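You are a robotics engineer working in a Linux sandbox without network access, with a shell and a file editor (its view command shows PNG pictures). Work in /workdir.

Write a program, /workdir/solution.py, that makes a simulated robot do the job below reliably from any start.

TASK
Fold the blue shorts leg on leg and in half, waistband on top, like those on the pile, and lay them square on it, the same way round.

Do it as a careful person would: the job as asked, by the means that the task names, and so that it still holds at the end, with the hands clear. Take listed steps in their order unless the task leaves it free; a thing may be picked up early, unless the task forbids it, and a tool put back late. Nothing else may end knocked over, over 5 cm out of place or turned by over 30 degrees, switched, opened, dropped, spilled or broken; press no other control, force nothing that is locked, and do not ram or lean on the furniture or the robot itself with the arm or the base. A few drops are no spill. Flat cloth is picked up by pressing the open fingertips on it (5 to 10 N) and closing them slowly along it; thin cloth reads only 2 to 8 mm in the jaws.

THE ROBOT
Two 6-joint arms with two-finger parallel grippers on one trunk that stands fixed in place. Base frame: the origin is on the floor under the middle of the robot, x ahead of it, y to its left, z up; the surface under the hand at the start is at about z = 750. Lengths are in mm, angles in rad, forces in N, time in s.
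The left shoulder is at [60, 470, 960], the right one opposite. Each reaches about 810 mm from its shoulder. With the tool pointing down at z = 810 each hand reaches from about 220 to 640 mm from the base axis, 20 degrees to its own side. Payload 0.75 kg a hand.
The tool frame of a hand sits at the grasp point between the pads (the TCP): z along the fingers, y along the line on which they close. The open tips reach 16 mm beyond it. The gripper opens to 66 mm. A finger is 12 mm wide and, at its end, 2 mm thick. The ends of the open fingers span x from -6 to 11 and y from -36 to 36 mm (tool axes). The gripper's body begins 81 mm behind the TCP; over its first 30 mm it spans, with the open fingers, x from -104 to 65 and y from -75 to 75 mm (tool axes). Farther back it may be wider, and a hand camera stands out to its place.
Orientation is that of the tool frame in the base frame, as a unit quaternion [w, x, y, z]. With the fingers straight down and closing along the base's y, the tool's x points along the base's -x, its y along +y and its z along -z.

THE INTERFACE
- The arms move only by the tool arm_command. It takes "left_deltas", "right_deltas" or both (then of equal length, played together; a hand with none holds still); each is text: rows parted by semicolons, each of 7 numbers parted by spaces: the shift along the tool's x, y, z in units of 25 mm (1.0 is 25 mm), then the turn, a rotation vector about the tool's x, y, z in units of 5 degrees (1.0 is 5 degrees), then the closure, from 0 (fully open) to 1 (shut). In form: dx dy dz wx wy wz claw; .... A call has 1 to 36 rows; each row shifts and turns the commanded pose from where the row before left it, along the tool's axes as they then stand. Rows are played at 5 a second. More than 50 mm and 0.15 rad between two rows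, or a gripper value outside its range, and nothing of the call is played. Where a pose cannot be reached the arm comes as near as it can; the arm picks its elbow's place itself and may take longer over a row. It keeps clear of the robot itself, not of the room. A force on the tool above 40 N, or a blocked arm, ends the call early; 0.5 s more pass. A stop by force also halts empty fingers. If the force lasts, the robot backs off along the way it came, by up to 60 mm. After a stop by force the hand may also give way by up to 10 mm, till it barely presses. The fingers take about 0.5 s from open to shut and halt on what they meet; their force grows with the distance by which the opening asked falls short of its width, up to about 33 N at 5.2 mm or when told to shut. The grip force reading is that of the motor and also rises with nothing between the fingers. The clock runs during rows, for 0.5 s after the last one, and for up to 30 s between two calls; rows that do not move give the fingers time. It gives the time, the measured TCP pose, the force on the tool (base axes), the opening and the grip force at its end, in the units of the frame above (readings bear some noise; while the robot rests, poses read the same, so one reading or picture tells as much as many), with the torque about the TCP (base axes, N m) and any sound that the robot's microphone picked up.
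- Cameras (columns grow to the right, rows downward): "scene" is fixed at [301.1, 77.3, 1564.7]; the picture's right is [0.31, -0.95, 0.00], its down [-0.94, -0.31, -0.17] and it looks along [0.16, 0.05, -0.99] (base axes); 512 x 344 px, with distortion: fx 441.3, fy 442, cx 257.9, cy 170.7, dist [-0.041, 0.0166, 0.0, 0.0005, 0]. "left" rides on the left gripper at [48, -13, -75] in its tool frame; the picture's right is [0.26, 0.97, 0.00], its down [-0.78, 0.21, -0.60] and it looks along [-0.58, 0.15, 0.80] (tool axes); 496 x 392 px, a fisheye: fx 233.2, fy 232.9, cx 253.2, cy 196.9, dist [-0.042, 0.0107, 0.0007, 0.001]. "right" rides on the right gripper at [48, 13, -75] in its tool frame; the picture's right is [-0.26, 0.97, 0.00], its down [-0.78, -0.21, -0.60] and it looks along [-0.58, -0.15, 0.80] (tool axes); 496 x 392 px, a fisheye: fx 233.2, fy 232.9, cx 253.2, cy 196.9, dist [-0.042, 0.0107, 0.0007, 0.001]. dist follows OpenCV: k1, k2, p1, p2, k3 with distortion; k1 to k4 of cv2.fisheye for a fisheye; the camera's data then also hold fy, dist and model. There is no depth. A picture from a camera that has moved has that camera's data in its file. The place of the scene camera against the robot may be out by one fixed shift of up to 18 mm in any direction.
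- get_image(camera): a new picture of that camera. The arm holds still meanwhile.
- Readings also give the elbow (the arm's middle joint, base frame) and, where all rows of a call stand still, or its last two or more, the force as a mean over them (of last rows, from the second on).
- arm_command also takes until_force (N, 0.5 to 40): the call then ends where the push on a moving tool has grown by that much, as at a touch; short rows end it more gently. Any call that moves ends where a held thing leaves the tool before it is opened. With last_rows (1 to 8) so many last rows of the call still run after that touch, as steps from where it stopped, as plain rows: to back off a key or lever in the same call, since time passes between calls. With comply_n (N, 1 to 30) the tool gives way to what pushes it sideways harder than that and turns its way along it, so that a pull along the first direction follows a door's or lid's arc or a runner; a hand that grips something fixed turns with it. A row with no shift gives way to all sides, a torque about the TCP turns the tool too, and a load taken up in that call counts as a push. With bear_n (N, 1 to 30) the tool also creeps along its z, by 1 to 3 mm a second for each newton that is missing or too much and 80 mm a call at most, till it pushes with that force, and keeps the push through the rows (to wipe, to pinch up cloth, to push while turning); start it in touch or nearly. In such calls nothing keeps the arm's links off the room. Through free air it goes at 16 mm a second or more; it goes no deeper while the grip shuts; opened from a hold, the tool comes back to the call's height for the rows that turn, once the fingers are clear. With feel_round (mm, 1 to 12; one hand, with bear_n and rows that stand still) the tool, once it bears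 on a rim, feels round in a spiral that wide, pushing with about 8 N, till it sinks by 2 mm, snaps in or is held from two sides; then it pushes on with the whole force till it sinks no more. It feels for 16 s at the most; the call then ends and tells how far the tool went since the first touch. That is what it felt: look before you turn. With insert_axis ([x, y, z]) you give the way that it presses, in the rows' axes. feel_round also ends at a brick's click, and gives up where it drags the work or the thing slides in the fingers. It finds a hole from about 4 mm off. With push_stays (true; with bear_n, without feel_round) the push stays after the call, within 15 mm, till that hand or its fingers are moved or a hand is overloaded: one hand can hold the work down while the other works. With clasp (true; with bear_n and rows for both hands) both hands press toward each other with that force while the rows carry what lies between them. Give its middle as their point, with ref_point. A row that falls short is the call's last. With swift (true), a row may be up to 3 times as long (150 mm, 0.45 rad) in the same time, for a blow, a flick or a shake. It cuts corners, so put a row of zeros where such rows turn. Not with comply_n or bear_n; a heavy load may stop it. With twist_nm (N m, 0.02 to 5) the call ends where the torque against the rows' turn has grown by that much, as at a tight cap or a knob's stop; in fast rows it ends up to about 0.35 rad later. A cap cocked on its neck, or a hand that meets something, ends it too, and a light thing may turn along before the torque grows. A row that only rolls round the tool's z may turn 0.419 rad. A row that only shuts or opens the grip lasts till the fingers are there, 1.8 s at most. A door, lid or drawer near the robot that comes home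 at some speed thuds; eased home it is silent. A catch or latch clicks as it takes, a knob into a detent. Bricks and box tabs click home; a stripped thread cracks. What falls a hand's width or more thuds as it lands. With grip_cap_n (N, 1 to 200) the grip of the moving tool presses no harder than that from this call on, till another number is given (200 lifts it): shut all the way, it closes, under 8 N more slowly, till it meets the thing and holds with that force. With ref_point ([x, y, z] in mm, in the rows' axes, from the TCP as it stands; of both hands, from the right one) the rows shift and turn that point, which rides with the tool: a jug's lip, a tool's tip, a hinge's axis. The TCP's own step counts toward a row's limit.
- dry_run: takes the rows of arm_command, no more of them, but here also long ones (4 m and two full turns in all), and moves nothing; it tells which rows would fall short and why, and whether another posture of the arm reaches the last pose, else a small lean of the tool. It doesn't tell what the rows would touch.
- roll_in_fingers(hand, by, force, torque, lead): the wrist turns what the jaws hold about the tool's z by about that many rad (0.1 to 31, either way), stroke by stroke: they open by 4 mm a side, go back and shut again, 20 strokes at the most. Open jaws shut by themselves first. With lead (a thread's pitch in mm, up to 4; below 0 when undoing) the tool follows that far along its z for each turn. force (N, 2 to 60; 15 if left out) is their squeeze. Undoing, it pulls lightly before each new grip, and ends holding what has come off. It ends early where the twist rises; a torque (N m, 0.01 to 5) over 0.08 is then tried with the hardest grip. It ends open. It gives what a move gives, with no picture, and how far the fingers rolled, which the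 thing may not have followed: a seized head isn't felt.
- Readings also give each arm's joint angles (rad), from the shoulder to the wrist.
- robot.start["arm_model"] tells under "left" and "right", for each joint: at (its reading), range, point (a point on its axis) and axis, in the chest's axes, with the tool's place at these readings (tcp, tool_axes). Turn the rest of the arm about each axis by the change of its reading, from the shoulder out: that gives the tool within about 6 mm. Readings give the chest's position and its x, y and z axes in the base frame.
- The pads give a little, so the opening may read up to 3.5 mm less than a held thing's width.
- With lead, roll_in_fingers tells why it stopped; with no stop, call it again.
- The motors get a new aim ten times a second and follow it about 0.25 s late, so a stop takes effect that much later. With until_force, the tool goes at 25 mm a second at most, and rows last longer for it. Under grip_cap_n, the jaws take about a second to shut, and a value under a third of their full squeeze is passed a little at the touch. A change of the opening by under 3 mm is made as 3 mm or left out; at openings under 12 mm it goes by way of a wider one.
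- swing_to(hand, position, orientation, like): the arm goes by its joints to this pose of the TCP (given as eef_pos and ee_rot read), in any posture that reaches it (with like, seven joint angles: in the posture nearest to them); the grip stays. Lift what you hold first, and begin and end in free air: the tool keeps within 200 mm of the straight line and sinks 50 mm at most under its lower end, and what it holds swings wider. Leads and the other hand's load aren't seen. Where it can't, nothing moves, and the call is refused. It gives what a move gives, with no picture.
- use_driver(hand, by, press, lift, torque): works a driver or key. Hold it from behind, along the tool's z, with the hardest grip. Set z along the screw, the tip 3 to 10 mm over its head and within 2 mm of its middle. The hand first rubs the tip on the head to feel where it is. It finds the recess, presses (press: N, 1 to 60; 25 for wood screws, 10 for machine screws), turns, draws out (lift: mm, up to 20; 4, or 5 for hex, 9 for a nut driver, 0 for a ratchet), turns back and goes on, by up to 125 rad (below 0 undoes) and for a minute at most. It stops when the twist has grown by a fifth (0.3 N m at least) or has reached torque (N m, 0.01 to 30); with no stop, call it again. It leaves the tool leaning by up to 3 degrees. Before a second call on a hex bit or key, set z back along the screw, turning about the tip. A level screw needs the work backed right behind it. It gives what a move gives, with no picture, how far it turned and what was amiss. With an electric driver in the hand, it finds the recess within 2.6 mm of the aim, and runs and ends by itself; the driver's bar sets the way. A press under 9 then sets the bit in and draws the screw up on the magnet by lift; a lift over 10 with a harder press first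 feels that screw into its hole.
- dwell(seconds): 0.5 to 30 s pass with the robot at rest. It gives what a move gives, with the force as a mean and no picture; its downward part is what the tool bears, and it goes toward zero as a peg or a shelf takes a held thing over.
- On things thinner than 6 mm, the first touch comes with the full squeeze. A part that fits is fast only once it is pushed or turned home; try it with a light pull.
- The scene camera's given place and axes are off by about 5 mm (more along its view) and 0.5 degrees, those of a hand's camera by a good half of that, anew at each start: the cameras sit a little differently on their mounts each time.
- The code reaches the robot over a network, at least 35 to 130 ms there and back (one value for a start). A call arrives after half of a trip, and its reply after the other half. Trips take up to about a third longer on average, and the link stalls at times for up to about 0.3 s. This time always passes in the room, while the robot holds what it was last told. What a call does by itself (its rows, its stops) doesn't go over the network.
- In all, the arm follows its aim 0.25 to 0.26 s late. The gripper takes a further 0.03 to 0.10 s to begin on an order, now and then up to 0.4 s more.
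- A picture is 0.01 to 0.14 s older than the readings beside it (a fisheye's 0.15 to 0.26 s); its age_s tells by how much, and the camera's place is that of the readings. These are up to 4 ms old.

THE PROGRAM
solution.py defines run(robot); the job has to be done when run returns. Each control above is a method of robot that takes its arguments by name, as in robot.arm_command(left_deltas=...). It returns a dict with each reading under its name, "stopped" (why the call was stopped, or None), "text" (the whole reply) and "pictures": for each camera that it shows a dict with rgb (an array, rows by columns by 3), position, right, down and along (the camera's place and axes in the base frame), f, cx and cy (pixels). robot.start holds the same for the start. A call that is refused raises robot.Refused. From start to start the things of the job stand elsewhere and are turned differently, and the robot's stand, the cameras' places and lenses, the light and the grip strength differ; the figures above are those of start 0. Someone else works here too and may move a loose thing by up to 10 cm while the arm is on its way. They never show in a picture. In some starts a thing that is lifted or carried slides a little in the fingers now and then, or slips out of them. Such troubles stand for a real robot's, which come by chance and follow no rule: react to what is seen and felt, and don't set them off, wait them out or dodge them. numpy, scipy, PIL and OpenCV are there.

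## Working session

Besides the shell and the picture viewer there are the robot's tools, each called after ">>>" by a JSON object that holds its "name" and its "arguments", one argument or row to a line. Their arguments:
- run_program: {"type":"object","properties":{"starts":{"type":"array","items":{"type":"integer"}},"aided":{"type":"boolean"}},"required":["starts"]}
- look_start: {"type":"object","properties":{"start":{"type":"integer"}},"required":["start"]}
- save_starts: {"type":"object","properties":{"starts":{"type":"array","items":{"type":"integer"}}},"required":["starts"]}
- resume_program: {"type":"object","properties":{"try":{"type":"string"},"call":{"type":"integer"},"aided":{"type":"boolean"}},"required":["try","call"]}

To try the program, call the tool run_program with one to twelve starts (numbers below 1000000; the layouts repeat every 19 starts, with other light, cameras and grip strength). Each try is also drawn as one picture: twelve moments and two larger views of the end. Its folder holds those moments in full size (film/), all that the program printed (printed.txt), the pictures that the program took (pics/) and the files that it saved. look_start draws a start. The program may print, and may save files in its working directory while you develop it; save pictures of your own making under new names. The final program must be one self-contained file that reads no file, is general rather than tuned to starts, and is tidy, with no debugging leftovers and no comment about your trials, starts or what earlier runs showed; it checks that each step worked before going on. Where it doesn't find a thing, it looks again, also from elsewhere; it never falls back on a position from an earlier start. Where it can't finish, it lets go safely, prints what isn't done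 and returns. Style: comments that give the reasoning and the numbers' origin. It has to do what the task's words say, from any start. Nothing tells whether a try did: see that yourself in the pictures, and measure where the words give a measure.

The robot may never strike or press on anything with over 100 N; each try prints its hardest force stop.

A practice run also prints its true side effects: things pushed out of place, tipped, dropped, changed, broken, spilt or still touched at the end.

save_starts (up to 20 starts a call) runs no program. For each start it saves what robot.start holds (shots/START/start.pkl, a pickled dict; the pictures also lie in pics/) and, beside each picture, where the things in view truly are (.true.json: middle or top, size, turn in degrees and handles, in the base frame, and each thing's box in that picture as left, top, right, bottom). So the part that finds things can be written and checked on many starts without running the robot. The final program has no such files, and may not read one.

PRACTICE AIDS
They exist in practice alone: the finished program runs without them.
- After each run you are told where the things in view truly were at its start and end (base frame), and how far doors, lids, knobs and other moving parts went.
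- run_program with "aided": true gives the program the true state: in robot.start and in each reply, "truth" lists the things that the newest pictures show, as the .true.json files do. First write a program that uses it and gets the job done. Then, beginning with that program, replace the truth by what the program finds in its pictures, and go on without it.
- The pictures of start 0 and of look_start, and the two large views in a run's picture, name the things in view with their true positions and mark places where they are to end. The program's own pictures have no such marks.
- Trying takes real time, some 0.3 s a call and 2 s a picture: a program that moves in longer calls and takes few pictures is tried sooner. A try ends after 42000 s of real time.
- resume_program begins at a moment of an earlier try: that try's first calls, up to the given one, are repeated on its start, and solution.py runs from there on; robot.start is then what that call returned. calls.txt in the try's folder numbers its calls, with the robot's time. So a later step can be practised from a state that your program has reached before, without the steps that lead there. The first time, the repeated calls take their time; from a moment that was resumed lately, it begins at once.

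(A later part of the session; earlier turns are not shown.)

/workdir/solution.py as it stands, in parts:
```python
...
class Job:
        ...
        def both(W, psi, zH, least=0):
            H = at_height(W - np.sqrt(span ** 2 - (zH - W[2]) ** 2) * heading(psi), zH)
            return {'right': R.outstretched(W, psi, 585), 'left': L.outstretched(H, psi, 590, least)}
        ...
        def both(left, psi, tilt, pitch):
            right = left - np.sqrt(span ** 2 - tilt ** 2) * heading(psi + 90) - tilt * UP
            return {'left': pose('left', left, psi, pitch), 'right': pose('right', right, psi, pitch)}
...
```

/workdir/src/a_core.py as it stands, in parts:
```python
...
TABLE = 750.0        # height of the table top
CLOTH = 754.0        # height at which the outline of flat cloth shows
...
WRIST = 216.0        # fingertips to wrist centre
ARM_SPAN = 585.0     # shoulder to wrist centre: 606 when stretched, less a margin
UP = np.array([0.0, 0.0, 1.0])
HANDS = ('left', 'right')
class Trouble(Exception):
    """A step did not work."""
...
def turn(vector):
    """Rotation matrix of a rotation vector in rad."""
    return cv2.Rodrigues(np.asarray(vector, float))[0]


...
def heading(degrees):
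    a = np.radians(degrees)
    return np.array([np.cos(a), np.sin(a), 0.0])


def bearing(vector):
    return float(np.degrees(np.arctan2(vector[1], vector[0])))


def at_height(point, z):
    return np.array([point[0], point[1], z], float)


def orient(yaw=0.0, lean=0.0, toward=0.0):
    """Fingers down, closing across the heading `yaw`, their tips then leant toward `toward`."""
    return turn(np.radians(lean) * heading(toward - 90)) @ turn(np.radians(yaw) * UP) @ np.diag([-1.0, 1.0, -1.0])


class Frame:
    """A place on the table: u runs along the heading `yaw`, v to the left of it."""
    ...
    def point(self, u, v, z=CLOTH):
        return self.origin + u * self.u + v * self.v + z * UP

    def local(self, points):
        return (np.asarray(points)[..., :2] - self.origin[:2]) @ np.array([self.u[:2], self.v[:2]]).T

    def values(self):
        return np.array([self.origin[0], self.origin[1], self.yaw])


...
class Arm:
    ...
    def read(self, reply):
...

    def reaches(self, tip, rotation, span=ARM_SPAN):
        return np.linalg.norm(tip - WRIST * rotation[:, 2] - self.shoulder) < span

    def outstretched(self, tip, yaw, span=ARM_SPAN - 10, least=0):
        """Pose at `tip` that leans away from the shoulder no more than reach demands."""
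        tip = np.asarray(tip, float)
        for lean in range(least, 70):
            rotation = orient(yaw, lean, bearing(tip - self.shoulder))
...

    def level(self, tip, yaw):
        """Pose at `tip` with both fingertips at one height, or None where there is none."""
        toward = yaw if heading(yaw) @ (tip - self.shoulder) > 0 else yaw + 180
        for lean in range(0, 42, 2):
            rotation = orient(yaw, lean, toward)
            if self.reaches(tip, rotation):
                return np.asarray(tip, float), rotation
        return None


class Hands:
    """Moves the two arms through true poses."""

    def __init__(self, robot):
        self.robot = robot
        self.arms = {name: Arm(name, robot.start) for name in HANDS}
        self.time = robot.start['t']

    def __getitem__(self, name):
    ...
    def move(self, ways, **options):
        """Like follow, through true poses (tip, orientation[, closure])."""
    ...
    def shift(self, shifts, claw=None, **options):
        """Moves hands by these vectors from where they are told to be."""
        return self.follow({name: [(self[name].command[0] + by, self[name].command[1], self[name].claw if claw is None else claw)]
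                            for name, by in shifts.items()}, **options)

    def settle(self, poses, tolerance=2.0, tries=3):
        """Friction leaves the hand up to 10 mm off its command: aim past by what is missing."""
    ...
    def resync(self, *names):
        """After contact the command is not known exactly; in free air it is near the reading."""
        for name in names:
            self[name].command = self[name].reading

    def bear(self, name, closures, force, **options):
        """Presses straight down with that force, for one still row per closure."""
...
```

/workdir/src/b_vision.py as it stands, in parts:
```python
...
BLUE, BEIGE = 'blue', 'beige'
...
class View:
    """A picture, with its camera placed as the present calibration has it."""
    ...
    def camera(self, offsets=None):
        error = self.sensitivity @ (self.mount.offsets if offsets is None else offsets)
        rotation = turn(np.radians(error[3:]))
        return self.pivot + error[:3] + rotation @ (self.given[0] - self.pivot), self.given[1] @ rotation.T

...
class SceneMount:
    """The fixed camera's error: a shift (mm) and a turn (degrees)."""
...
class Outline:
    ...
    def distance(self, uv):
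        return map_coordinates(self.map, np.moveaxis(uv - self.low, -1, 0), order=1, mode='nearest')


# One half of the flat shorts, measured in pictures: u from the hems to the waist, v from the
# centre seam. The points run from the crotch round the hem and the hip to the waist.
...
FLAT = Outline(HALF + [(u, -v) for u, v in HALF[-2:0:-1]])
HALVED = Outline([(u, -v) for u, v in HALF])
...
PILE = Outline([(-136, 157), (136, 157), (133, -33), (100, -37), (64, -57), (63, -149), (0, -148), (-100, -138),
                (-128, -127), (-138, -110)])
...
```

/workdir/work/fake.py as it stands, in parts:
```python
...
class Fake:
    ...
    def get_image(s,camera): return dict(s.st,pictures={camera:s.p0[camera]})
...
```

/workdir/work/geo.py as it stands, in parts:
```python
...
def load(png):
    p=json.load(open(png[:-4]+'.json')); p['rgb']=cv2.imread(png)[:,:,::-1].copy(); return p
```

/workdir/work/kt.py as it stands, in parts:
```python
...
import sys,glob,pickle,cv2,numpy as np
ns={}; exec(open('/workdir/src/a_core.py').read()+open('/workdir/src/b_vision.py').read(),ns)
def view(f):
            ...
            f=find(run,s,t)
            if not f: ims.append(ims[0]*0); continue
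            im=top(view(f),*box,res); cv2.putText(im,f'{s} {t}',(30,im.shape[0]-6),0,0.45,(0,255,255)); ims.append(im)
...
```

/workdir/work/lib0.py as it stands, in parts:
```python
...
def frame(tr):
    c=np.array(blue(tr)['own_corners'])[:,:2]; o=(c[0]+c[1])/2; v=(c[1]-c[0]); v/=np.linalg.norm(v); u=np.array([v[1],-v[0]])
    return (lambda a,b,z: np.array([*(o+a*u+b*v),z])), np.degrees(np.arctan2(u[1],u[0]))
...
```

View /workdir/work/v.png

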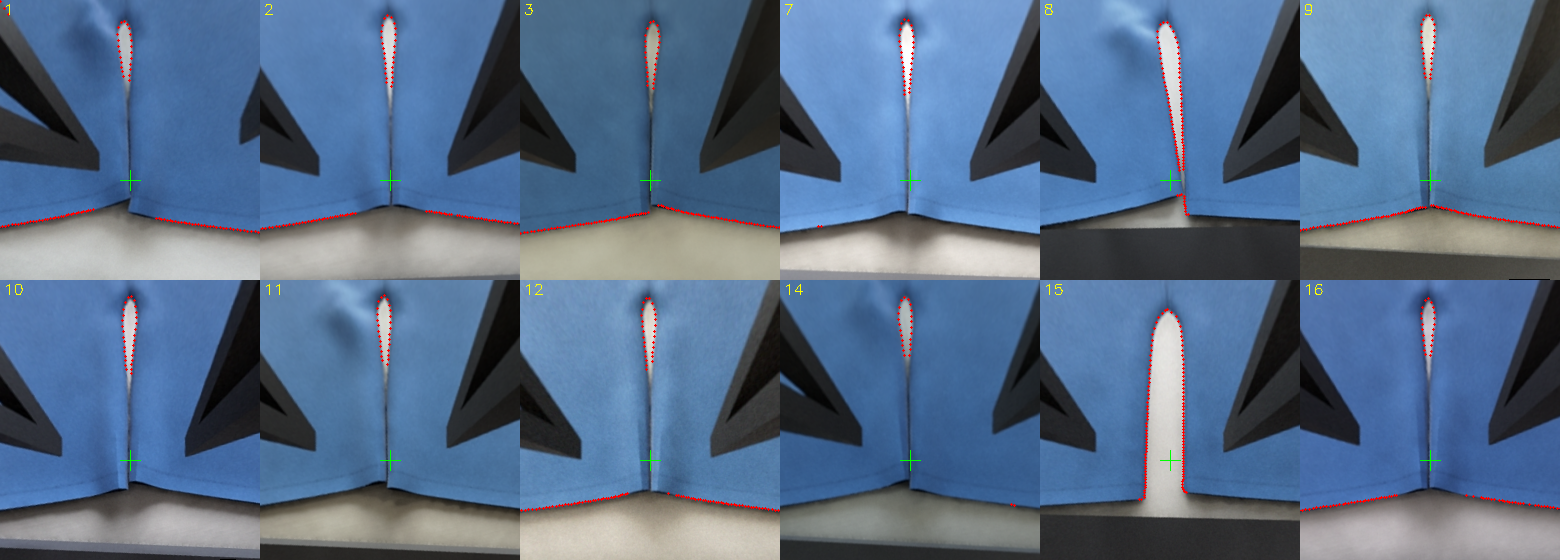

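```bash
cd /workdir && sed -i 's/if not f: ims.append(ims\[0\]\*0); continue/if not f: continue/' work/kt.py && python - <<'E'
s=open('src/a_core.py').read()
s=s.replace('''    def reaches(self, tip, rotation, span=ARM_SPAN):
        return np.linalg.norm(tip - WRIST * rotation[:, 2] - self.shoulder) < span
''','''    def reaches(self, tip, rotation, span=ARM_SPAN):
        return np.linalg.norm(tip - WRIST * rotation[:, 2] - self.shoulder) < span

    def holds(self):
        """Shut on nothing, the jaws read 0; on cloth, 2 to 8 mm."""
        return 1.0 < self.gap < 12
''')
a=s.index("    def level(self"); b=s.index("class Hands")
s=s[:a]+'''    def level(self, tip, yaw):
        """Pose at `tip` with both fingertips at one height, turned from `yaw` no more than reach demands."""
        for aside in sorted(range(-60, 61, 5), key=abs):
            toward = yaw + aside if heading(yaw + aside) @ (tip - self.shoulder) > 0 else yaw + aside + 180
            for lean in range(0, 32, 2):
                if self.reaches(tip, orient(yaw + aside, lean, toward)):
                    return tip, orient(yaw + aside, lean, toward)
        raise Trouble(f'the {self.name} hand cannot reach the cloth')


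'''+s[b:]
s=s.replace('''    def values(self):''','''    def values(self):''')
open('src/a_core.py','w').write(s)
E
cat > src/c_job.py <<'E'


# ------------------------------------------------------------ pushing the pile

PILE_TOP = 782.0                 # two pairs of 16 mm
PILE_SEEN = 776.0                # height at which its outline shows
PILE_MIDDLE = np.array([-12.0, 12.0])   # centroid of its outline
PILE_GYRATION = 125.0            # radius of gyration of that outline
# Straight stretches of its two sides that a push may go through, with the pile to their right.
PILE_SIDES = {'left': np.array([(-100.0, 157), (100, 157)]), 'right': np.array([(30.0, -149), (-100, -135)])}
# The pile stands beyond the right hand's reach. Here both hands reach all of it.
PARKED = Frame(390, 200, -10)


def pushed(pile, side, share, slant, length):
    """Where a slow push takes the pile: along an arc that bends by the force's moment about its middle.

    The force goes through the side at `share` of its length, `slant` degrees off square.
    """
    start, end = PILE_SIDES[side]
    way = bearing(end - start) - 90 + slant
    lever = np.append(start + share * (end - start) - PILE_MIDDLE, 0)
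    angle = np.degrees(np.cross(lever, heading(way))[2] * length / PILE_GYRATION ** 2)
    middle = pile.point(*PILE_MIDDLE) + length * np.sinc(angle / 360) * heading(pile.yaw + way + angle / 2)
    return Frame(*(middle - Frame(0, 0, pile.yaw + angle).point(*PILE_MIDDLE))[:2], pile.yaw + angle)


def plan_push(pile, side, goal):
    """The push that ends nearest the goal. The pads slip along the side at much over 20 degrees."""
    return least_squares(lambda push: (pushed(pile, side, *push).values() - goal.values()) * [1, 1, 2.5],
                         [0.5, 0, 100], bounds=([0, -22, 0], [1, 22, 600]), x_scale=[0.1, 5, 30]).x


# --------------------------------------------------------------------- the job

HEM_GRIP, WAIST_GRIP = 50.0, 435.0   # where, along the centre line, the shorts are lifted for the first fold
FOLD = 207.0         # the second fold, from the hems: the pairs on the pile are 276 of the 483 mm long
WIDTH = 288.0        # of the halved shorts at that fold
INSET = {'left': 20.0, 'right': 20.0}   # of the grips for that fold from the edges
LEAN = {'left': 25.0, 'right': 33.0}    # outward lean of the hands there
PLEAT = 30.0         # a pinch gathers this much cloth from either side
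LAG = 15.0           # a sinking hand trails its command by this much
SIDE = {'left': 1, 'right': -1}
LAY1 = dict(start=(680, -10, 40), end=(590, 250, 15), hem=1030, waist=978, rows=9)
LAY2 = dict(start=215, high=1005, tilt=0, pitch=45, rows=9, low=802)


class Job:
    def __init__(self, robot):
        self.robot, self.hands, self.scene = robot, Hands(robot), SceneMount()

    # ---- looking

    def view(self, camera, picture):
        return View(picture, self.scene if camera == 'scene' else self.hands[camera])

    def look(self, camera):
        return self.view(camera, self.robot.get_image(camera=camera)['pictures'][camera])

    def look_from(self, yaw, **tips):
        """Pictures from open hands at these places."""
        self.hands.move({name: [(*self.hands[name].outstretched(tip, yaw), 0)] for name, tip in tips.items()}, hold=1)
        return [self.look(name) for name in tips]

    def survey(self):
        """Finds the flat shorts and, by their known outline, the errors of the arms and cameras."""
        views = [self.view(*item) for item in self.robot.start['pictures'].items()]
        for _ in range(3):
            shorts, _ = calibrate(views, search(views, [BLUE], FLAT, CLOTH, Frame(250, 0, 0), (150, 250, 40)))
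            for u, z in ((170, 1000), (30, 870)):
                views += self.look_from(shorts.yaw, left=shorts.point(u, 150, z), right=shorts.point(u, -150, z))
            shorts, misfits = calibrate(views, shorts)
            if max(misfits) < 0.8 and sum(view.borders[BLUE].shape[1] for view in views) > 400:
                return shorts
            # The pictures disagree, so the shorts were moved meanwhile, or they were not seen.
            for mount in (self.scene, *self.hands.arms.values()):
                mount.offsets = np.zeros_like(mount.offsets)
            views = self.look_from(0, left=[350, 200, 1050], right=[350, -200, 1050]) + [self.look('scene')]
        raise Trouble('the blue shorts were not found lying flat')

    def find_piece(self, piece, *names):
        """Pose of the halved shorts, which lie near `piece`."""
        places = {'left': piece.point(200, 60, 980), 'right': piece.point(200, -280, 980)}
        views = self.look_from(piece.yaw, **{name: places[name] for name in names}) + [self.look('scene')]
        piece = search(views, [BLUE], HALVED, CLOTH + 8, piece, (80, 80, 20))
        piece, seen = fit(views, [BLUE], HALVED, CLOTH + 8, piece)
        if len(seen) < 50:
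            raise Trouble('the shorts did not come to lie leg on leg')
        return piece

    def find_pile(self, pile, colours=(BEIGE,)):
        """Pose of the pile, which lies near `pile`."""
        for _ in range(3):
            views = self.look_from(0, left=pile.point(-70, 0, 1030))
            found = search(views, colours, PILE, PILE_SEEN, pile, (120, 200, 40))
            found, seen = fit(views, colours, PILE, PILE_SEEN, found)
            if len(seen) > 50 and np.linalg.norm(found.origin - pile.origin) < 120:
                return found
            pile = Frame(*np.clip(found.values(), (300, 100, -40), (600, 750, 40)))
        raise Trouble('the pile was not found')

    # ---- touching

    def hover(self, poses, claw, height=12, exact=True):
        self.hands.move({name: [(tip + (height + 30) * UP, rotation, claw), (tip + height * UP, rotation)]
                         for name, (tip, rotation) in poses.items()})
        if exact:
            self.hands.settle({name: (tip + height * UP, rotation) for name, (tip, rotation) in poses.items()})

    def touch(self, name, force, floor=CLOTH):
        """Lowers a hovering hand till it presses with that force."""
        arm = self.hands[name]
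        for _ in range(3):
            if self.hands.bear(name, [arm.claw] * 6, force) < 6 or arm.pose()[0][2] < floor + 1:
                return

    def rise(self, names, height=70):
        self.hands.shift({name: height * UP for name in names})
        self.hands.resync(*names)

    def pinch(self, name, pose):
        """Presses the open fingertips on the cloth and shuts them along it; tells whether they hold it."""
        arm = self.hands[name]
        self.hover({name: pose}, 0)
        self.touch(name, 6, pose[0][2])
        self.hands.bear(name, [*np.linspace(0, 0.7, 7)[1:], 1, 1], 6)
        if arm.holds() and arm.squeeze < 15:
            # The fingers halted on the soft pleat: a second bite gives the full squeeze.
            self.hands.bear(name, [1 - (arm.gap + 5) / 66, 1], 6)
        if not arm.holds():
            self.hands.shift({name: 0 * UP}, claw=0)
            self.rise([name], 50)
        return arm.holds()

    def check_grips(self):
        for name in HANDS:
            if not self.hands[name].holds():
                raise Trouble(f'the shorts slipped out of the {name} hand')

    def carry(self, stations, **options):
        """Both hands pass through stations, each a pose for either hand."""
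        self.hands.move({name: [station[name] for station in stations] for name in HANDS}, **options)

    def release(self, names):
        """Opens just enough to free the pleat, and draws the fingers off along their length."""
        self.hands.shift({name: 0 * UP for name in names}, claw=0.6)
        self.hands.shift({name: -60 * self.hands[name].command[1][:, 2] for name in names}, step=25)
        self.rise(names, 50)

    # ---- first fold

    def slide_legs(self, shorts, lengths):
        """Presses on the legs near their hems and slides them inward by these lengths."""
        poses = {}
        for name, length in lengths.items():
            arm, side = self.hands[name], SIDE[name]
            end, rotation = shorts.point(45, side * (150 - length)), orient(shorts.yaw, 20, shorts.yaw - 90 * side)
            poses[name] = (shorts.point(45, side * 150), rotation if arm.reaches(end, rotation) else arm.outstretched(end, shorts.yaw)[1])
        self.hover(poses, 1, exact=False)
        for name in lengths:
            self.touch(name, 8)
        self.hands.shift({name: -SIDE[name] * length * shorts.v for name, length in lengths.items()}, step=15)
        self.rise(list(lengths))

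    def close_legs(self, shorts):
        """Butts the legs' inner edges, so that one pinch can take both. Returns where they meet."""
        lengths = {'left': 55, 'right': 55}   # 30 mm to the middle, and what the soft arms lose
        for _ in range(4):
            self.slide_legs(shorts, lengths)
            self.hands.move({'left': [(*self.hands['left'].outstretched(shorts.point(300, 280, 850), 0), 1)],
                             'right': [(*self.hands['right'].outstretched(shorts.point(25, 0, 830), shorts.yaw), 0)]}, hold=1)
            u, v = shorts.local(self.look('right').edge(BLUE, CLOTH)[0]).T
            inner = (np.abs(v) < 60) & (u > HEM_GRIP)
            gap, eye = v[inner & (u < 105)], v[inner & (u < 180)]
            if len(gap) < 4:
                return shorts.point(HEM_GRIP, np.mean(eye) if len(eye) else 0)
            lengths = {name: edge + 25 for name in HANDS if (edge := np.percentile(SIDE[name] * gap, 85)) > 0}
        raise Trouble('the legs could not be slid together')

    def swing_waist(self, shorts):
        """Turns the shorts about the held hems till the left hand reaches the waist. Returns their pose there."""
        left, right = self.hands['left'], self.hands['right']
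        hem, wrist = right.pose()
        for yaw in range(20, 60, 2):
            if left.reaches(hem + (WAIST_GRIP - HEM_GRIP) * heading(yaw), orient(yaw, 20, yaw), 570):
                break
        spot = shorts.point(400, 165)
        self.hover({'left': left.outstretched(spot, 0)}, 1, exact=False)
        self.touch('left', 7)
        pressing = at_height(spot, left.pose()[0][2] + left.command[0][2] - left.reading[0][2])
        stations = []
        for angle in np.linspace(0, yaw - shorts.yaw, 7)[1:]:
            rotation = turn(np.radians(angle) * UP)
            stations.append({'left': left.outstretched(hem + rotation @ (pressing - hem), angle), 'right': (hem + 8 * UP, rotation @ wrist)})
        self.carry(stations, step=35)
        self.rise(['left'])
        seat = Frame(*(hem - HEM_GRIP * heading(yaw))[:2], yaw)
        views = self.look_from(yaw, left=seat.point(360, 20, 900))
        seat, seen = fit(views, [BLUE], FLAT, CLOTH, seat, lambda u, v: u > 330)
        if len(seen) < 30:
            raise Trouble('the waistband was not found')
        return seat

    def ridge(self, waist, yaw, hem_height):
        """Poses of the hands that hold the centre line just short of taut."""
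        span = WAIST_GRIP - HEM_GRIP - 4
        hem = at_height(waist - np.sqrt(span ** 2 - (hem_height - waist[2]) ** 2) * heading(yaw), hem_height)
        return {'left': self.hands['left'].outstretched(waist, yaw, 590), 'right': self.hands['right'].outstretched(hem, yaw)}

    def fold_leg_on_leg(self, shorts):
        """Lifts the centre line, so that the halves hang face to face, and lays them over to the right."""
        left, right = self.hands['left'], self.hands['right']
        if not any(self.pinch('right', right.level(self.close_legs(shorts), shorts.yaw)) for _ in range(3)):
            raise Trouble('the legs could not be picked up')
        seat = self.swing_waist(shorts)
        if not any(self.pinch('left', left.level(seat.point(WAIST_GRIP, 0), seat.yaw)) for _ in range(3)):
            raise Trouble('the waist could not be picked up')
        waist = left.pose()[0] + 60 * UP
        yaw = bearing(waist - right.pose()[0])
        self.carry([self.ridge(waist, yaw, waist[2])])
        self.hands.resync(*HANDS)
        start, end = np.array(LAY1['start'], float), np.array(LAY1['end'], float)
        here = np.array([*waist[:2], yaw])
        stations = []
        for share in np.linspace(0, 1, 6)[1:]:
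            x, y, yaw = here + (start - here) * share
            stations.append(self.ridge(np.array([x, y, waist[2] + (1030 - waist[2]) * share]), yaw, waist[2] + (1060 - waist[2]) * share))
        self.carry(stations + [self.ridge(at_height(start, LAY1['waist'] - LAG), start[2], LAY1['hem'] - LAG)], hold=3)
        self.check_grips()
        self.lay_leg_on_leg(start, end)
        self.release(HANDS)
        return Frame(*(at_height(end, 0) - WAIST_GRIP * heading(end[2] - 3) + PLEAT * heading(end[2] + 87))[:2], end[2] - 3)

    def lay_leg_on_leg(self, start, end):
        stations = []
        for share in np.linspace(0, 1, LAY1['rows'] + 1)[1:]:
            x, y, yaw = start + (end - start) * share
            high = 1 - np.interp(share, (0, 0.15, 0.3, 0.5, 0.75, 1), (0, 0.03, 0.17, 0.4, 0.7, 1))
            stations.append(self.ridge(np.array([x, y, 768 - LAG + (LAY1['waist'] - 768) * high]), yaw, 768 - LAG + (LAY1['hem'] - 768) * high))
        self.carry(stations, step=140, swift=True)
        self.check_grips()

    # ---- the pile

    def push_pile(self, pile, side, goal, colours):
        """Slides the pile with two open fingertips on the table beside it. Returns where it then lies."""
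        arm = self.hands['left']
        start, end = PILE_SIDES[side]
        inward = bearing(end - start) - 90
        # At the table's left edge the hand leans over the pile to clear a rail; on the right, away from the cloth.
        lean, standoff = (-20, 32) if side == 'left' else (15, 28)
        for _ in range(3):
            share, slant, length = plan_push(pile, side, goal)
            if length < 20:
                break
            spot = start + np.clip(share, 0.15, 0.85) * (end - start)

            def pose(frame, back):
                return frame.point(*(spot - back * heading(inward)[:2]), TABLE), orient(frame.yaw + inward, lean, frame.yaw + inward)

            self.hands.move({'left': [(pose(pile, standoff)[0] + 200 * UP, pose(pile, standoff)[1], 0)]})
            self.hover({'left': pose(pile, standoff)}, 0, 45)
            self.touch('left', 3, TABLE + 3)
            if arm.pose()[0][2] < PILE_TOP - 12:
                # The fingers' front is 6 mm ahead of the tips, and they trail their command by about as much.
                way = [pose(pushed(pile, side, share, slant, part), 0 if lean > 0 else 10) for part in np.linspace(0, length, 2 + int(length / 60))]
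                sunk = (arm.pose()[0][2] + arm.command[0][2] - arm.reading[0][2] - TABLE) * UP
                self.hands.move({'left': [(tip + sunk, rotation) for tip, rotation in way]}, step=25, bear_n=3,
                                insert_axis=[float(v) for v in way[0][1].T @ -UP])
                pile = pushed(pile, side, share, slant, length)
                self.hands.resync('left')
                self.hands.shift({'left': 15 * UP - 30 * heading(pile.yaw + inward)})
            self.rise(['left'], 150)
            pile = self.find_pile(pile, colours)
        return pile

    # ---- second fold

    def edge_pose(self, name, tip, yaw, pitch=0):
        """Pose for a grip on the fold line: closing along `yaw`, leaning outward, and pitched to reach ahead."""
        inward = yaw - 90 * SIDE[name]
        for lean in range(int(LEAN[name]), 60, 2):
            rotation = turn(np.radians(pitch) * heading(yaw - 90)) @ orient(inward, lean, inward)
            if self.hands[name].reaches(tip, rotation, 590):
                break
        return tip, rotation

    def pinch_edge(self, name, piece):
        for more in (0, 10, 20):
            v = -INSET[name] - more if name == 'left' else INSET[name] + more - WIDTH
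            if self.pinch(name, self.edge_pose(name, piece.point(FOLD, v, CLOTH + 6), piece.yaw)):
                return
        raise Trouble(f'the {name} hand could not pick up the halved shorts')

    def make_room(self, piece):
        """The right hand takes its grip for the second fold and draws the shorts clear of the parking place."""
        self.pinch_edge('right', piece)
        seam = np.array([piece.point(u, 0) for u in range(0, 480, 20)])
        by = next(by for by in range(0, 600, 10) if PARKED.local(seam - by * piece.v)[:, 1].max() < -100
                  and PILE.distance(PARKED.local(seam - by * piece.v)).min() > 40)
        tip, rotation = self.hands['right'].pose()
        self.hands.move({'right': [(tip + 25 * UP, rotation), (tip + 20 * UP - by * piece.v, rotation)]}, step=30)
        return Frame(*piece.point(0, -by)[:2], piece.yaw)

    def fold_line(self, left, yaw, span, tilt, pitch):
        right = left - np.sqrt(span ** 2 - tilt ** 2) * heading(yaw + 90) - tilt * UP
        return {'left': self.edge_pose('left', left, yaw, pitch), 'right': self.edge_pose('right', right, yaw, pitch)}

    def fold_onto(self, piece, pile):
        """Lifts the fold line, so that legs and seat hang face to face, and lays them on the pile, legs below."""
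        self.pinch_edge('left', piece)
        left, right = (self.hands[name].pose()[0] for name in HANDS)
        span, yaw = np.linalg.norm((left - right)[:2]), bearing(left - right) - 90
        self.carry([self.fold_line(left + 60 * UP, yaw, span, 0, 0)])
        self.hands.resync(*HANDS)
        self.check_grips()
        tilt, pitch, v = LAY2['tilt'], LAY2['pitch'], 157 - INSET['left']
        start = pile.point(LAY2['start'], v, LAY2['high'] + tilt / 2)
        self.carry([self.fold_line(at_height(left, 940), yaw, span, tilt / 2, 5),
                    self.fold_line(at_height(left + (start - left) / 4, 1070), yaw + (pile.yaw - yaw) / 4, span, tilt, 15),
                    self.fold_line(at_height(start, 1070), pile.yaw, span, tilt, pitch),
                    self.fold_line(start - LAG * UP, pile.yaw, span, tilt, pitch)], hold=3)
        self.check_grips()
        self.lay_on_pile(pile, span, start, pile.point(-138 + PLEAT, v, LAY2['low']))
        self.release(HANDS)
        self.hands.move({'right': [([330, -250, 1000], orient(), 0)]})

    def lay_on_pile(self, pile, span, start, end):
        stations = []
        for share in np.linspace(0, 1, LAY2['rows'] + 1)[1:]:
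            high = 1 - share + 0.12 * np.sin(np.pi * share)
            left = at_height(start + (end - start) * share, end[2] - LAG + (start[2] - end[2]) * high)
            stations.append(self.fold_line(left, pile.yaw, span, LAY2['tilt'] * high, 7 + (LAY2['pitch'] - 7) * (1 - share)))
        self.carry(stations, step=140, swift=True)
        self.hands.settle(self.fold_line(end, pile.yaw, span, 0, 7), 4, 1)
        self.check_grips()

    # ---- all of it

    def work(self):
        shorts = self.survey()
        piece = self.find_piece(self.fold_leg_on_leg(shorts), *HANDS)
        piece = self.make_room(piece)
        home = self.find_pile(Frame(420, shorts.origin[1] + 550, 0))
        pile = self.push_pile(home, 'left', PARKED, [BEIGE])
        self.fold_onto(self.find_piece(piece, 'left'), pile)
        pile = self.find_pile(pile, [BEIGE, BLUE])
        self.push_pile(pile, 'right', home, [BEIGE, BLUE])

    def let_go(self):
        self.hands.resync(*HANDS)
        self.hands.shift({name: 0 * UP for name in HANDS}, claw=0)
        self.rise(HANDS, 80)


def run(robot):
    job = Job(robot)
    try:
        job.work()
    except (Trouble, robot.Refused) as trouble:
        job.let_go()
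        print('Not done:', trouble)
E
cat > work/dbg.py <<'E'


import time, pickle, traceback
np.set_printoptions(precision=1, suppress=True, linewidth=200)
LOG = open('log.txt', 'w'); NPIC = [0]
def log(*a): print(*a, file=LOG, flush=True)
def show(job, tag, names=HANDS):
    for n in names:
        a = job.hands[n]; p, R = a.pose()
        log(f"{tag} t={job.hands.time:.1f} {n[0]} tip={p.round()} off={(a.reading[0]-a.command[0]).round()} F={a.force.round()} gap={a.gap} sq={a.squeeze}")
def keep(job, tag, c, r):
    p = r['pictures'][c]; NPIC[0] += 1
    cv2.imwrite(f'k{NPIC[0]:02d}_{tag}_{c}.png', np.asarray(p['rgb'])[..., ::-1]); v = job.view(c, p); pos, axes = v.camera()
    pickle.dump(dict({k: v for k, v in p.items() if k != 'rgb'}, position=pos, right=axes[0], down=axes[1], along=axes[2], truth=r.get('truth')), open(f'k{NPIC[0]:02d}_{tag}_{c}.pkl', 'wb'))
    for t in r.get('truth') or []:
        now = (np.array(t['own_corners']).astype(int).tolist(), 'neck', t['neck'], 'top', t['top_z']) if 'own_corners' in t else (t['centre'], t.get('yaw', 0) + 90)
        if ('shorts' in t['name']) and job.__dict__.setdefault('seen', {}).get(t['name']) != now: log('  #', tag, t['name'].replace('folded ', '')[:5], *now)
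        job.__dict__.setdefault('seen', {})[t['name']] = now
    return v
def snap(job, tag, cams=('scene',)):
    for c in cams: keep(job, tag, c, job.robot.get_image(camera=c))
TAG = ['x']
Job.look = lambda self, c: keep(self, TAG[-1], c, self.robot.get_image(camera=c))
def which(robot):
    return tuple(int(v) for v in [t for t in robot.start['truth'] if 'own_corners' in t][0]['centre'][:2])
_play = Hands.play
def play(self, paths, **o):
    s = _play(self, paths, **o)
    if s: log('!! STOPPED', round(self.time, 1), list(paths), s)
    return s
Hands.play = play
def fmt(r):
    if isinstance(r, Frame): return str(r.values())
    if isinstance(r, tuple): return ' '.join(fmt(x) for x in r)
    if isinstance(r, list): return str(np.round(r, 2).tolist())
    return str(r) if np.size(r) < 5 else f'n={len(r)}'
def wrap(name, tag=None, before=None, after=None):
    f = getattr(Job, name)
    def g(self, *a, **k):
        if before: before(self, *a)
        if tag: TAG.append(tag)
        try: r = f(self, *a, **k)
        finally:
            if tag: TAG.pop()
        if r is not None: log(f'= {name} t={self.hands.time:.0f}', fmt(r))
        if after: after(self, *a)
        return r
    setattr(Job, name, g)
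def wrapf(name):
    f = globals()[name]
    def g(*a, **k):
        r = f(*a, **k); log('  =', name, fmt(r)); return r
    globals()[name] = g
for n in ('fit', 'calibrate', 'plan_push'): wrapf(n)
wrap('survey', 'survey'); wrap('close_legs', 'gap'); wrap('swing_waist', 'seat'); wrap('find_piece', 'piece'); wrap('find_pile', 'pile')
wrap('touch', after=lambda s, n, *a: show(s, 'touch', [n])); wrap('pinch', after=lambda s, n, *a: show(s, 'pinch', [n]))
wrap('rise', before=lambda s, n, *a: show(s, 'rise', n))
wrap('make_room', after=lambda s, *a: show(s, 'room', ['right']))
wrap('lay_leg_on_leg', before=lambda s, *a: (show(s, 'top'), snap(s, 'top', ['scene', 'left', 'right'])), after=lambda s, *a: (show(s, 'down'), snap(s, 'down')))
wrap('lay_on_pile', before=lambda s, p, span, *a: (log('span', span), show(s, 'top2'), snap(s, 'top2', ['scene', 'left', 'right'])), after=lambda s, *a: (show(s, 'down2'), snap(s, 'down2', ['scene', 'left', 'right'])))
wrap('push_pile', before=lambda s, p, side, g, *a: (log('push', side, p.values(), g.values()), snap(s, 'laid') if side == 'right' else 0))
_run = run
def run(robot):
    if 'vary' in globals(): vary(robot)
    try: _run(robot)
    except Exception: log(traceback.format_exc())
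_work = Job.work
def work(self):
    try: _work(self)
    except Exception as e: log('!! FAILED', repr(e)); snap(self, 'fail'); raise
    log('done', self.hands.time)
Job.work = work
E
cat > work/mk.sh <<'E'
#!/bin/sh
cd /workdir; cat src/a_core.py src/b_vision.py src/c_job.py work/dbg.py "$@" > solution.py; python -m py_compile solution.py
E
cat > work/fk.sh <<'E'
#!/bin/sh
mkdir -p /tmp/f; cd /tmp/f; for s in "$@"; do echo == $s; timeout 300 python /workdir/work/fake.py $s "
import json
def fit(views,c,o,z,f,k=None): return f,np.zeros((99,2))
_s=search
_t=json.load(open('/workdir/shots/$s/pics/000_scene.true.json'))['things']+json.load(open('/workdir/shots/$s/pics/000_left.true.json'))['things']; _b=[t for t in _t if 'beige' in t['name']]; _first=[1]
def search(v,c,o,z,a,s):
    if o is PILE and _first and _b: _first.pop(); return Frame(*_b[0]['centre'][:2],_b[0]['yaw']+90)
    return _s(v,c,o,z,a,s) if o is FLAT else a
_c=calibrate; _m=[]
def calibrate(v,s):
    if not _m: _m.append(_c(v,s))
    return _m[0][0],[0]
def snap(*a): pass
def keep(job,tag,c,r): return job.view(c,r['pictures'][c])
_e=View.edge
def edge(s,c,z,o=None): return (np.zeros((0,3)),np.zeros(0)) if TAG[-1]=='gap' else _e(s,c,z,o)
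View.edge=edge
" 2>&1 | tail -${N:-8}; grep -E "^(!!|done|Trace|  File|[A-Za-z]*Error)" log.txt; done
E
work/mk.sh && work/fk.sh 2 3 11 14; cat /tmp/f/log.txt | cut -c1-110 | tail -42
```

```text
== 2
done 128.40000000000003
== 3
done 138.4
== 11
   !! short left 2 jump 0.47 [368.  22. 964.] [ 1.   1.   0.2 -0.2  2.1  2.2]
done 117.40000000000002
== 14
done 132.8
= pinch t=43 True
pinch t=43.2 l tip=[544. 147. 759.] off=[ 0. -0.  7.] F=[-1.  0. -0.] gap=4 sq=0.0
top t=47.8 l tip=[680. -10. 963.] off=[-0. -0. -0.] F=[-1.  0. -0.] gap=4 sq=0.0
top t=47.8 r tip=[ 391. -253. 1015.] off=[ 0. -0.  0.] F=[-0.  1. -0.] gap=4 sq=0.0
down t=50.2 l tip=[590. 250. 753.] off=[-0. -0. -0.] F=[-1.  0. -0.] gap=4 sq=0.0
down t=50.2 r tip=[222. 151. 753.] off=[ 0. -0.  0.] F=[-0.  1. -0.] gap=4 sq=0.0
rise t=52.2 l tip=[587. 246. 813.] off=[-0. -0. -0.] F=[-1.  0. -0.] gap=26.400000000000002 sq=0.0
rise t=52.2 r tip=[216. 133. 810.] off=[ 0. -0.  0.] F=[-0.  1. -0.] gap=26.400000000000002 sq=0.0
= find_piece t=55 [158.3 188.9  12. ]
touch t=62.2 r tip=[417. -30. 764.] off=[-0. -0.  7.] F=[-0.  1. -0.] gap=66.0 sq=0.0
= pinch t=65 True
pinch t=65.4 r tip=[417. -30. 763.] off=[-0. -0.  7.] F=[-0.  1. -0.] gap=4 sq=0.0
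= make_room t=68 [208.2 -45.9  12. ]
room t=68.0 r tip=[ 467. -265.  783.] off=[ 0. -0.  0.] F=[-0.  1. -0.] gap=4 sq=0.0
= find_pile t=70 [420.  436.5   0. ]
push left [420.  436.5   0. ] [390. 200. -10.]
  = plan_push [  0.5  -1.7 236.5]
touch t=77.6 l tip=[424. 627. 756.] off=[0. 0. 4.] F=[-1.  0. -0.] gap=66.0 sq=0.0
rise t=81.6 l tip=[428. 393. 767.] off=[ 0. -0. -4.] F=[-1.  0. -0.] gap=66.0 sq=0.0
= find_pile t=87 [390. 200. -10.]
  = plan_push [ 0.5 -5.8  0. ]
= push_pile t=87 [390. 200. -10.]
= find_piece t=88 [208.2 -45.9  12. ]
touch t=95.2 l tip=[415. -22. 764.] off=[-0.  0.  7.] F=[-1.  0. -0.] gap=66.0 sq=0.0
= pinch t=98 True
pinch t=98.4 l tip=[415. -22. 761.] off=[-0.  0.  7.] F=[-1.  0. -0.] gap=4 sq=0.0
span 247.89845967442898
top2 t=103.8 l tip=[626. 298. 990.] off=[-0. -0.  0.] F=[-1.  0. -0.] gap=4 sq=0.0
top2 t=103.8 r tip=[582.  53. 990.] off=[-0. -0. -0.] F=[-0.  1. -0.] gap=4 sq=0.0
down2 t=107.0 l tip=[307. 353. 802.] off=[-0.  0.  0.] F=[-1.  0. -0.] gap=4 sq=0.0
down2 t=107.0 r tip=[264. 109. 802.] off=[-0. -0.  0.] F=[-0.  1. -0.] gap=4 sq=0.0
rise t=109.0 l tip=[305. 375. 858.] off=[-0.  0.  0.] F=[-1.  0. -0.] gap=26.400000000000002 sq=0.0
rise t=109.0 r tip=[252.  79. 852.] off=[-0. -0.  0.] F=[-0.  1. -0.] gap=26.400000000000002 sq=0.0
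= find_pile t=117 [390. 200. -10.]
push right [390. 200. -10.] [420.  436.5   0. ]
  = plan_push [  0.3   4.4 236.5]
touch t=124.2 l tip=[352.  31. 758.] off=[0. 0. 4.] F=[-1.  0. -0.] gap=66.0 sq=0.0
rise t=128.4 l tip=[411. 261. 768.] off=[-0. -0. -4.] F=[-1.  0. -0.] gap=66.0 sq=0.0
= find_pile t=133 [420.  436.5   0. ]
  = plan_push [ 0.7 -8.5  0. ]
= push_pile t=133 [420.  436.5   0. ]
done 132.8
```

```bash
cd /workdir && python - <<'E'
s=open('src/c_job.py').read()
s=s.replace('''        for _ in range(3):
            if self.hands.bear(name, [arm.claw] * 6, force) < 6 or arm.pose()[0][2] < floor + 1:
                return
''','''        for _ in range(5):
            sunk = self.hands.bear(name, [arm.claw] * 6, force)
            if arm.pose()[0][2] < floor + (10 if sunk < 6 else 1):
                return
''')
s=s.replace('''                return frame.point(*(spot - back * heading(inward)[:2]), TABLE), orient(frame.yaw + inward, lean, frame.yaw + inward)

            self.hands.move({'left': [(pose(pile, standoff)[0] + 200 * UP, pose(pile, standoff)[1], 0)]})
''','''                tip, yaw = frame.point(*(spot - back * heading(inward)[:2]), TABLE), frame.yaw + inward
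                return tip, next(orient(yaw, less, yaw) for less in range(lean, -90, -3) if arm.reaches(tip, orient(yaw, less, yaw), 570))

            self.hands.move({'left': [(pose(pile, standoff)[0] + 130 * UP, pose(pile, standoff)[1], 0)]})
''').replace("self.rise(['left'], 150)","self.rise(['left'], 120)")
open('src/c_job.py','w').write(s)
E
cat > work/v1.py <<'E'
def vary(robot):
    c = which(robot); k = {(484,105):0,(448,85):1,(452,56):2,(431,17):3,(436,56):4,(448,-65):5,(471,-11):6,(459,52):7,(449,-97):8,(432,2):9,(469,-14):10,(462,64):11,(498,135):12,(494,-110):13,(448,135):14}.get(c, sum(c))
    LAY1.update([dict(), dict(hem=1015, waist=955), dict(rows=6)][k % 3])
    LAY2.update([dict(), dict(tilt=30)][k % 2]); INSET.update([dict(), dict(right=30)][k // 2 % 2])
    log(c, k, LAY1, LAY2, INSET)
E
work/mk.sh work/v1.py && work/fk.sh 11 1
```

```text
== 11
done 116.00000000000001
== 1
done 126.6
```

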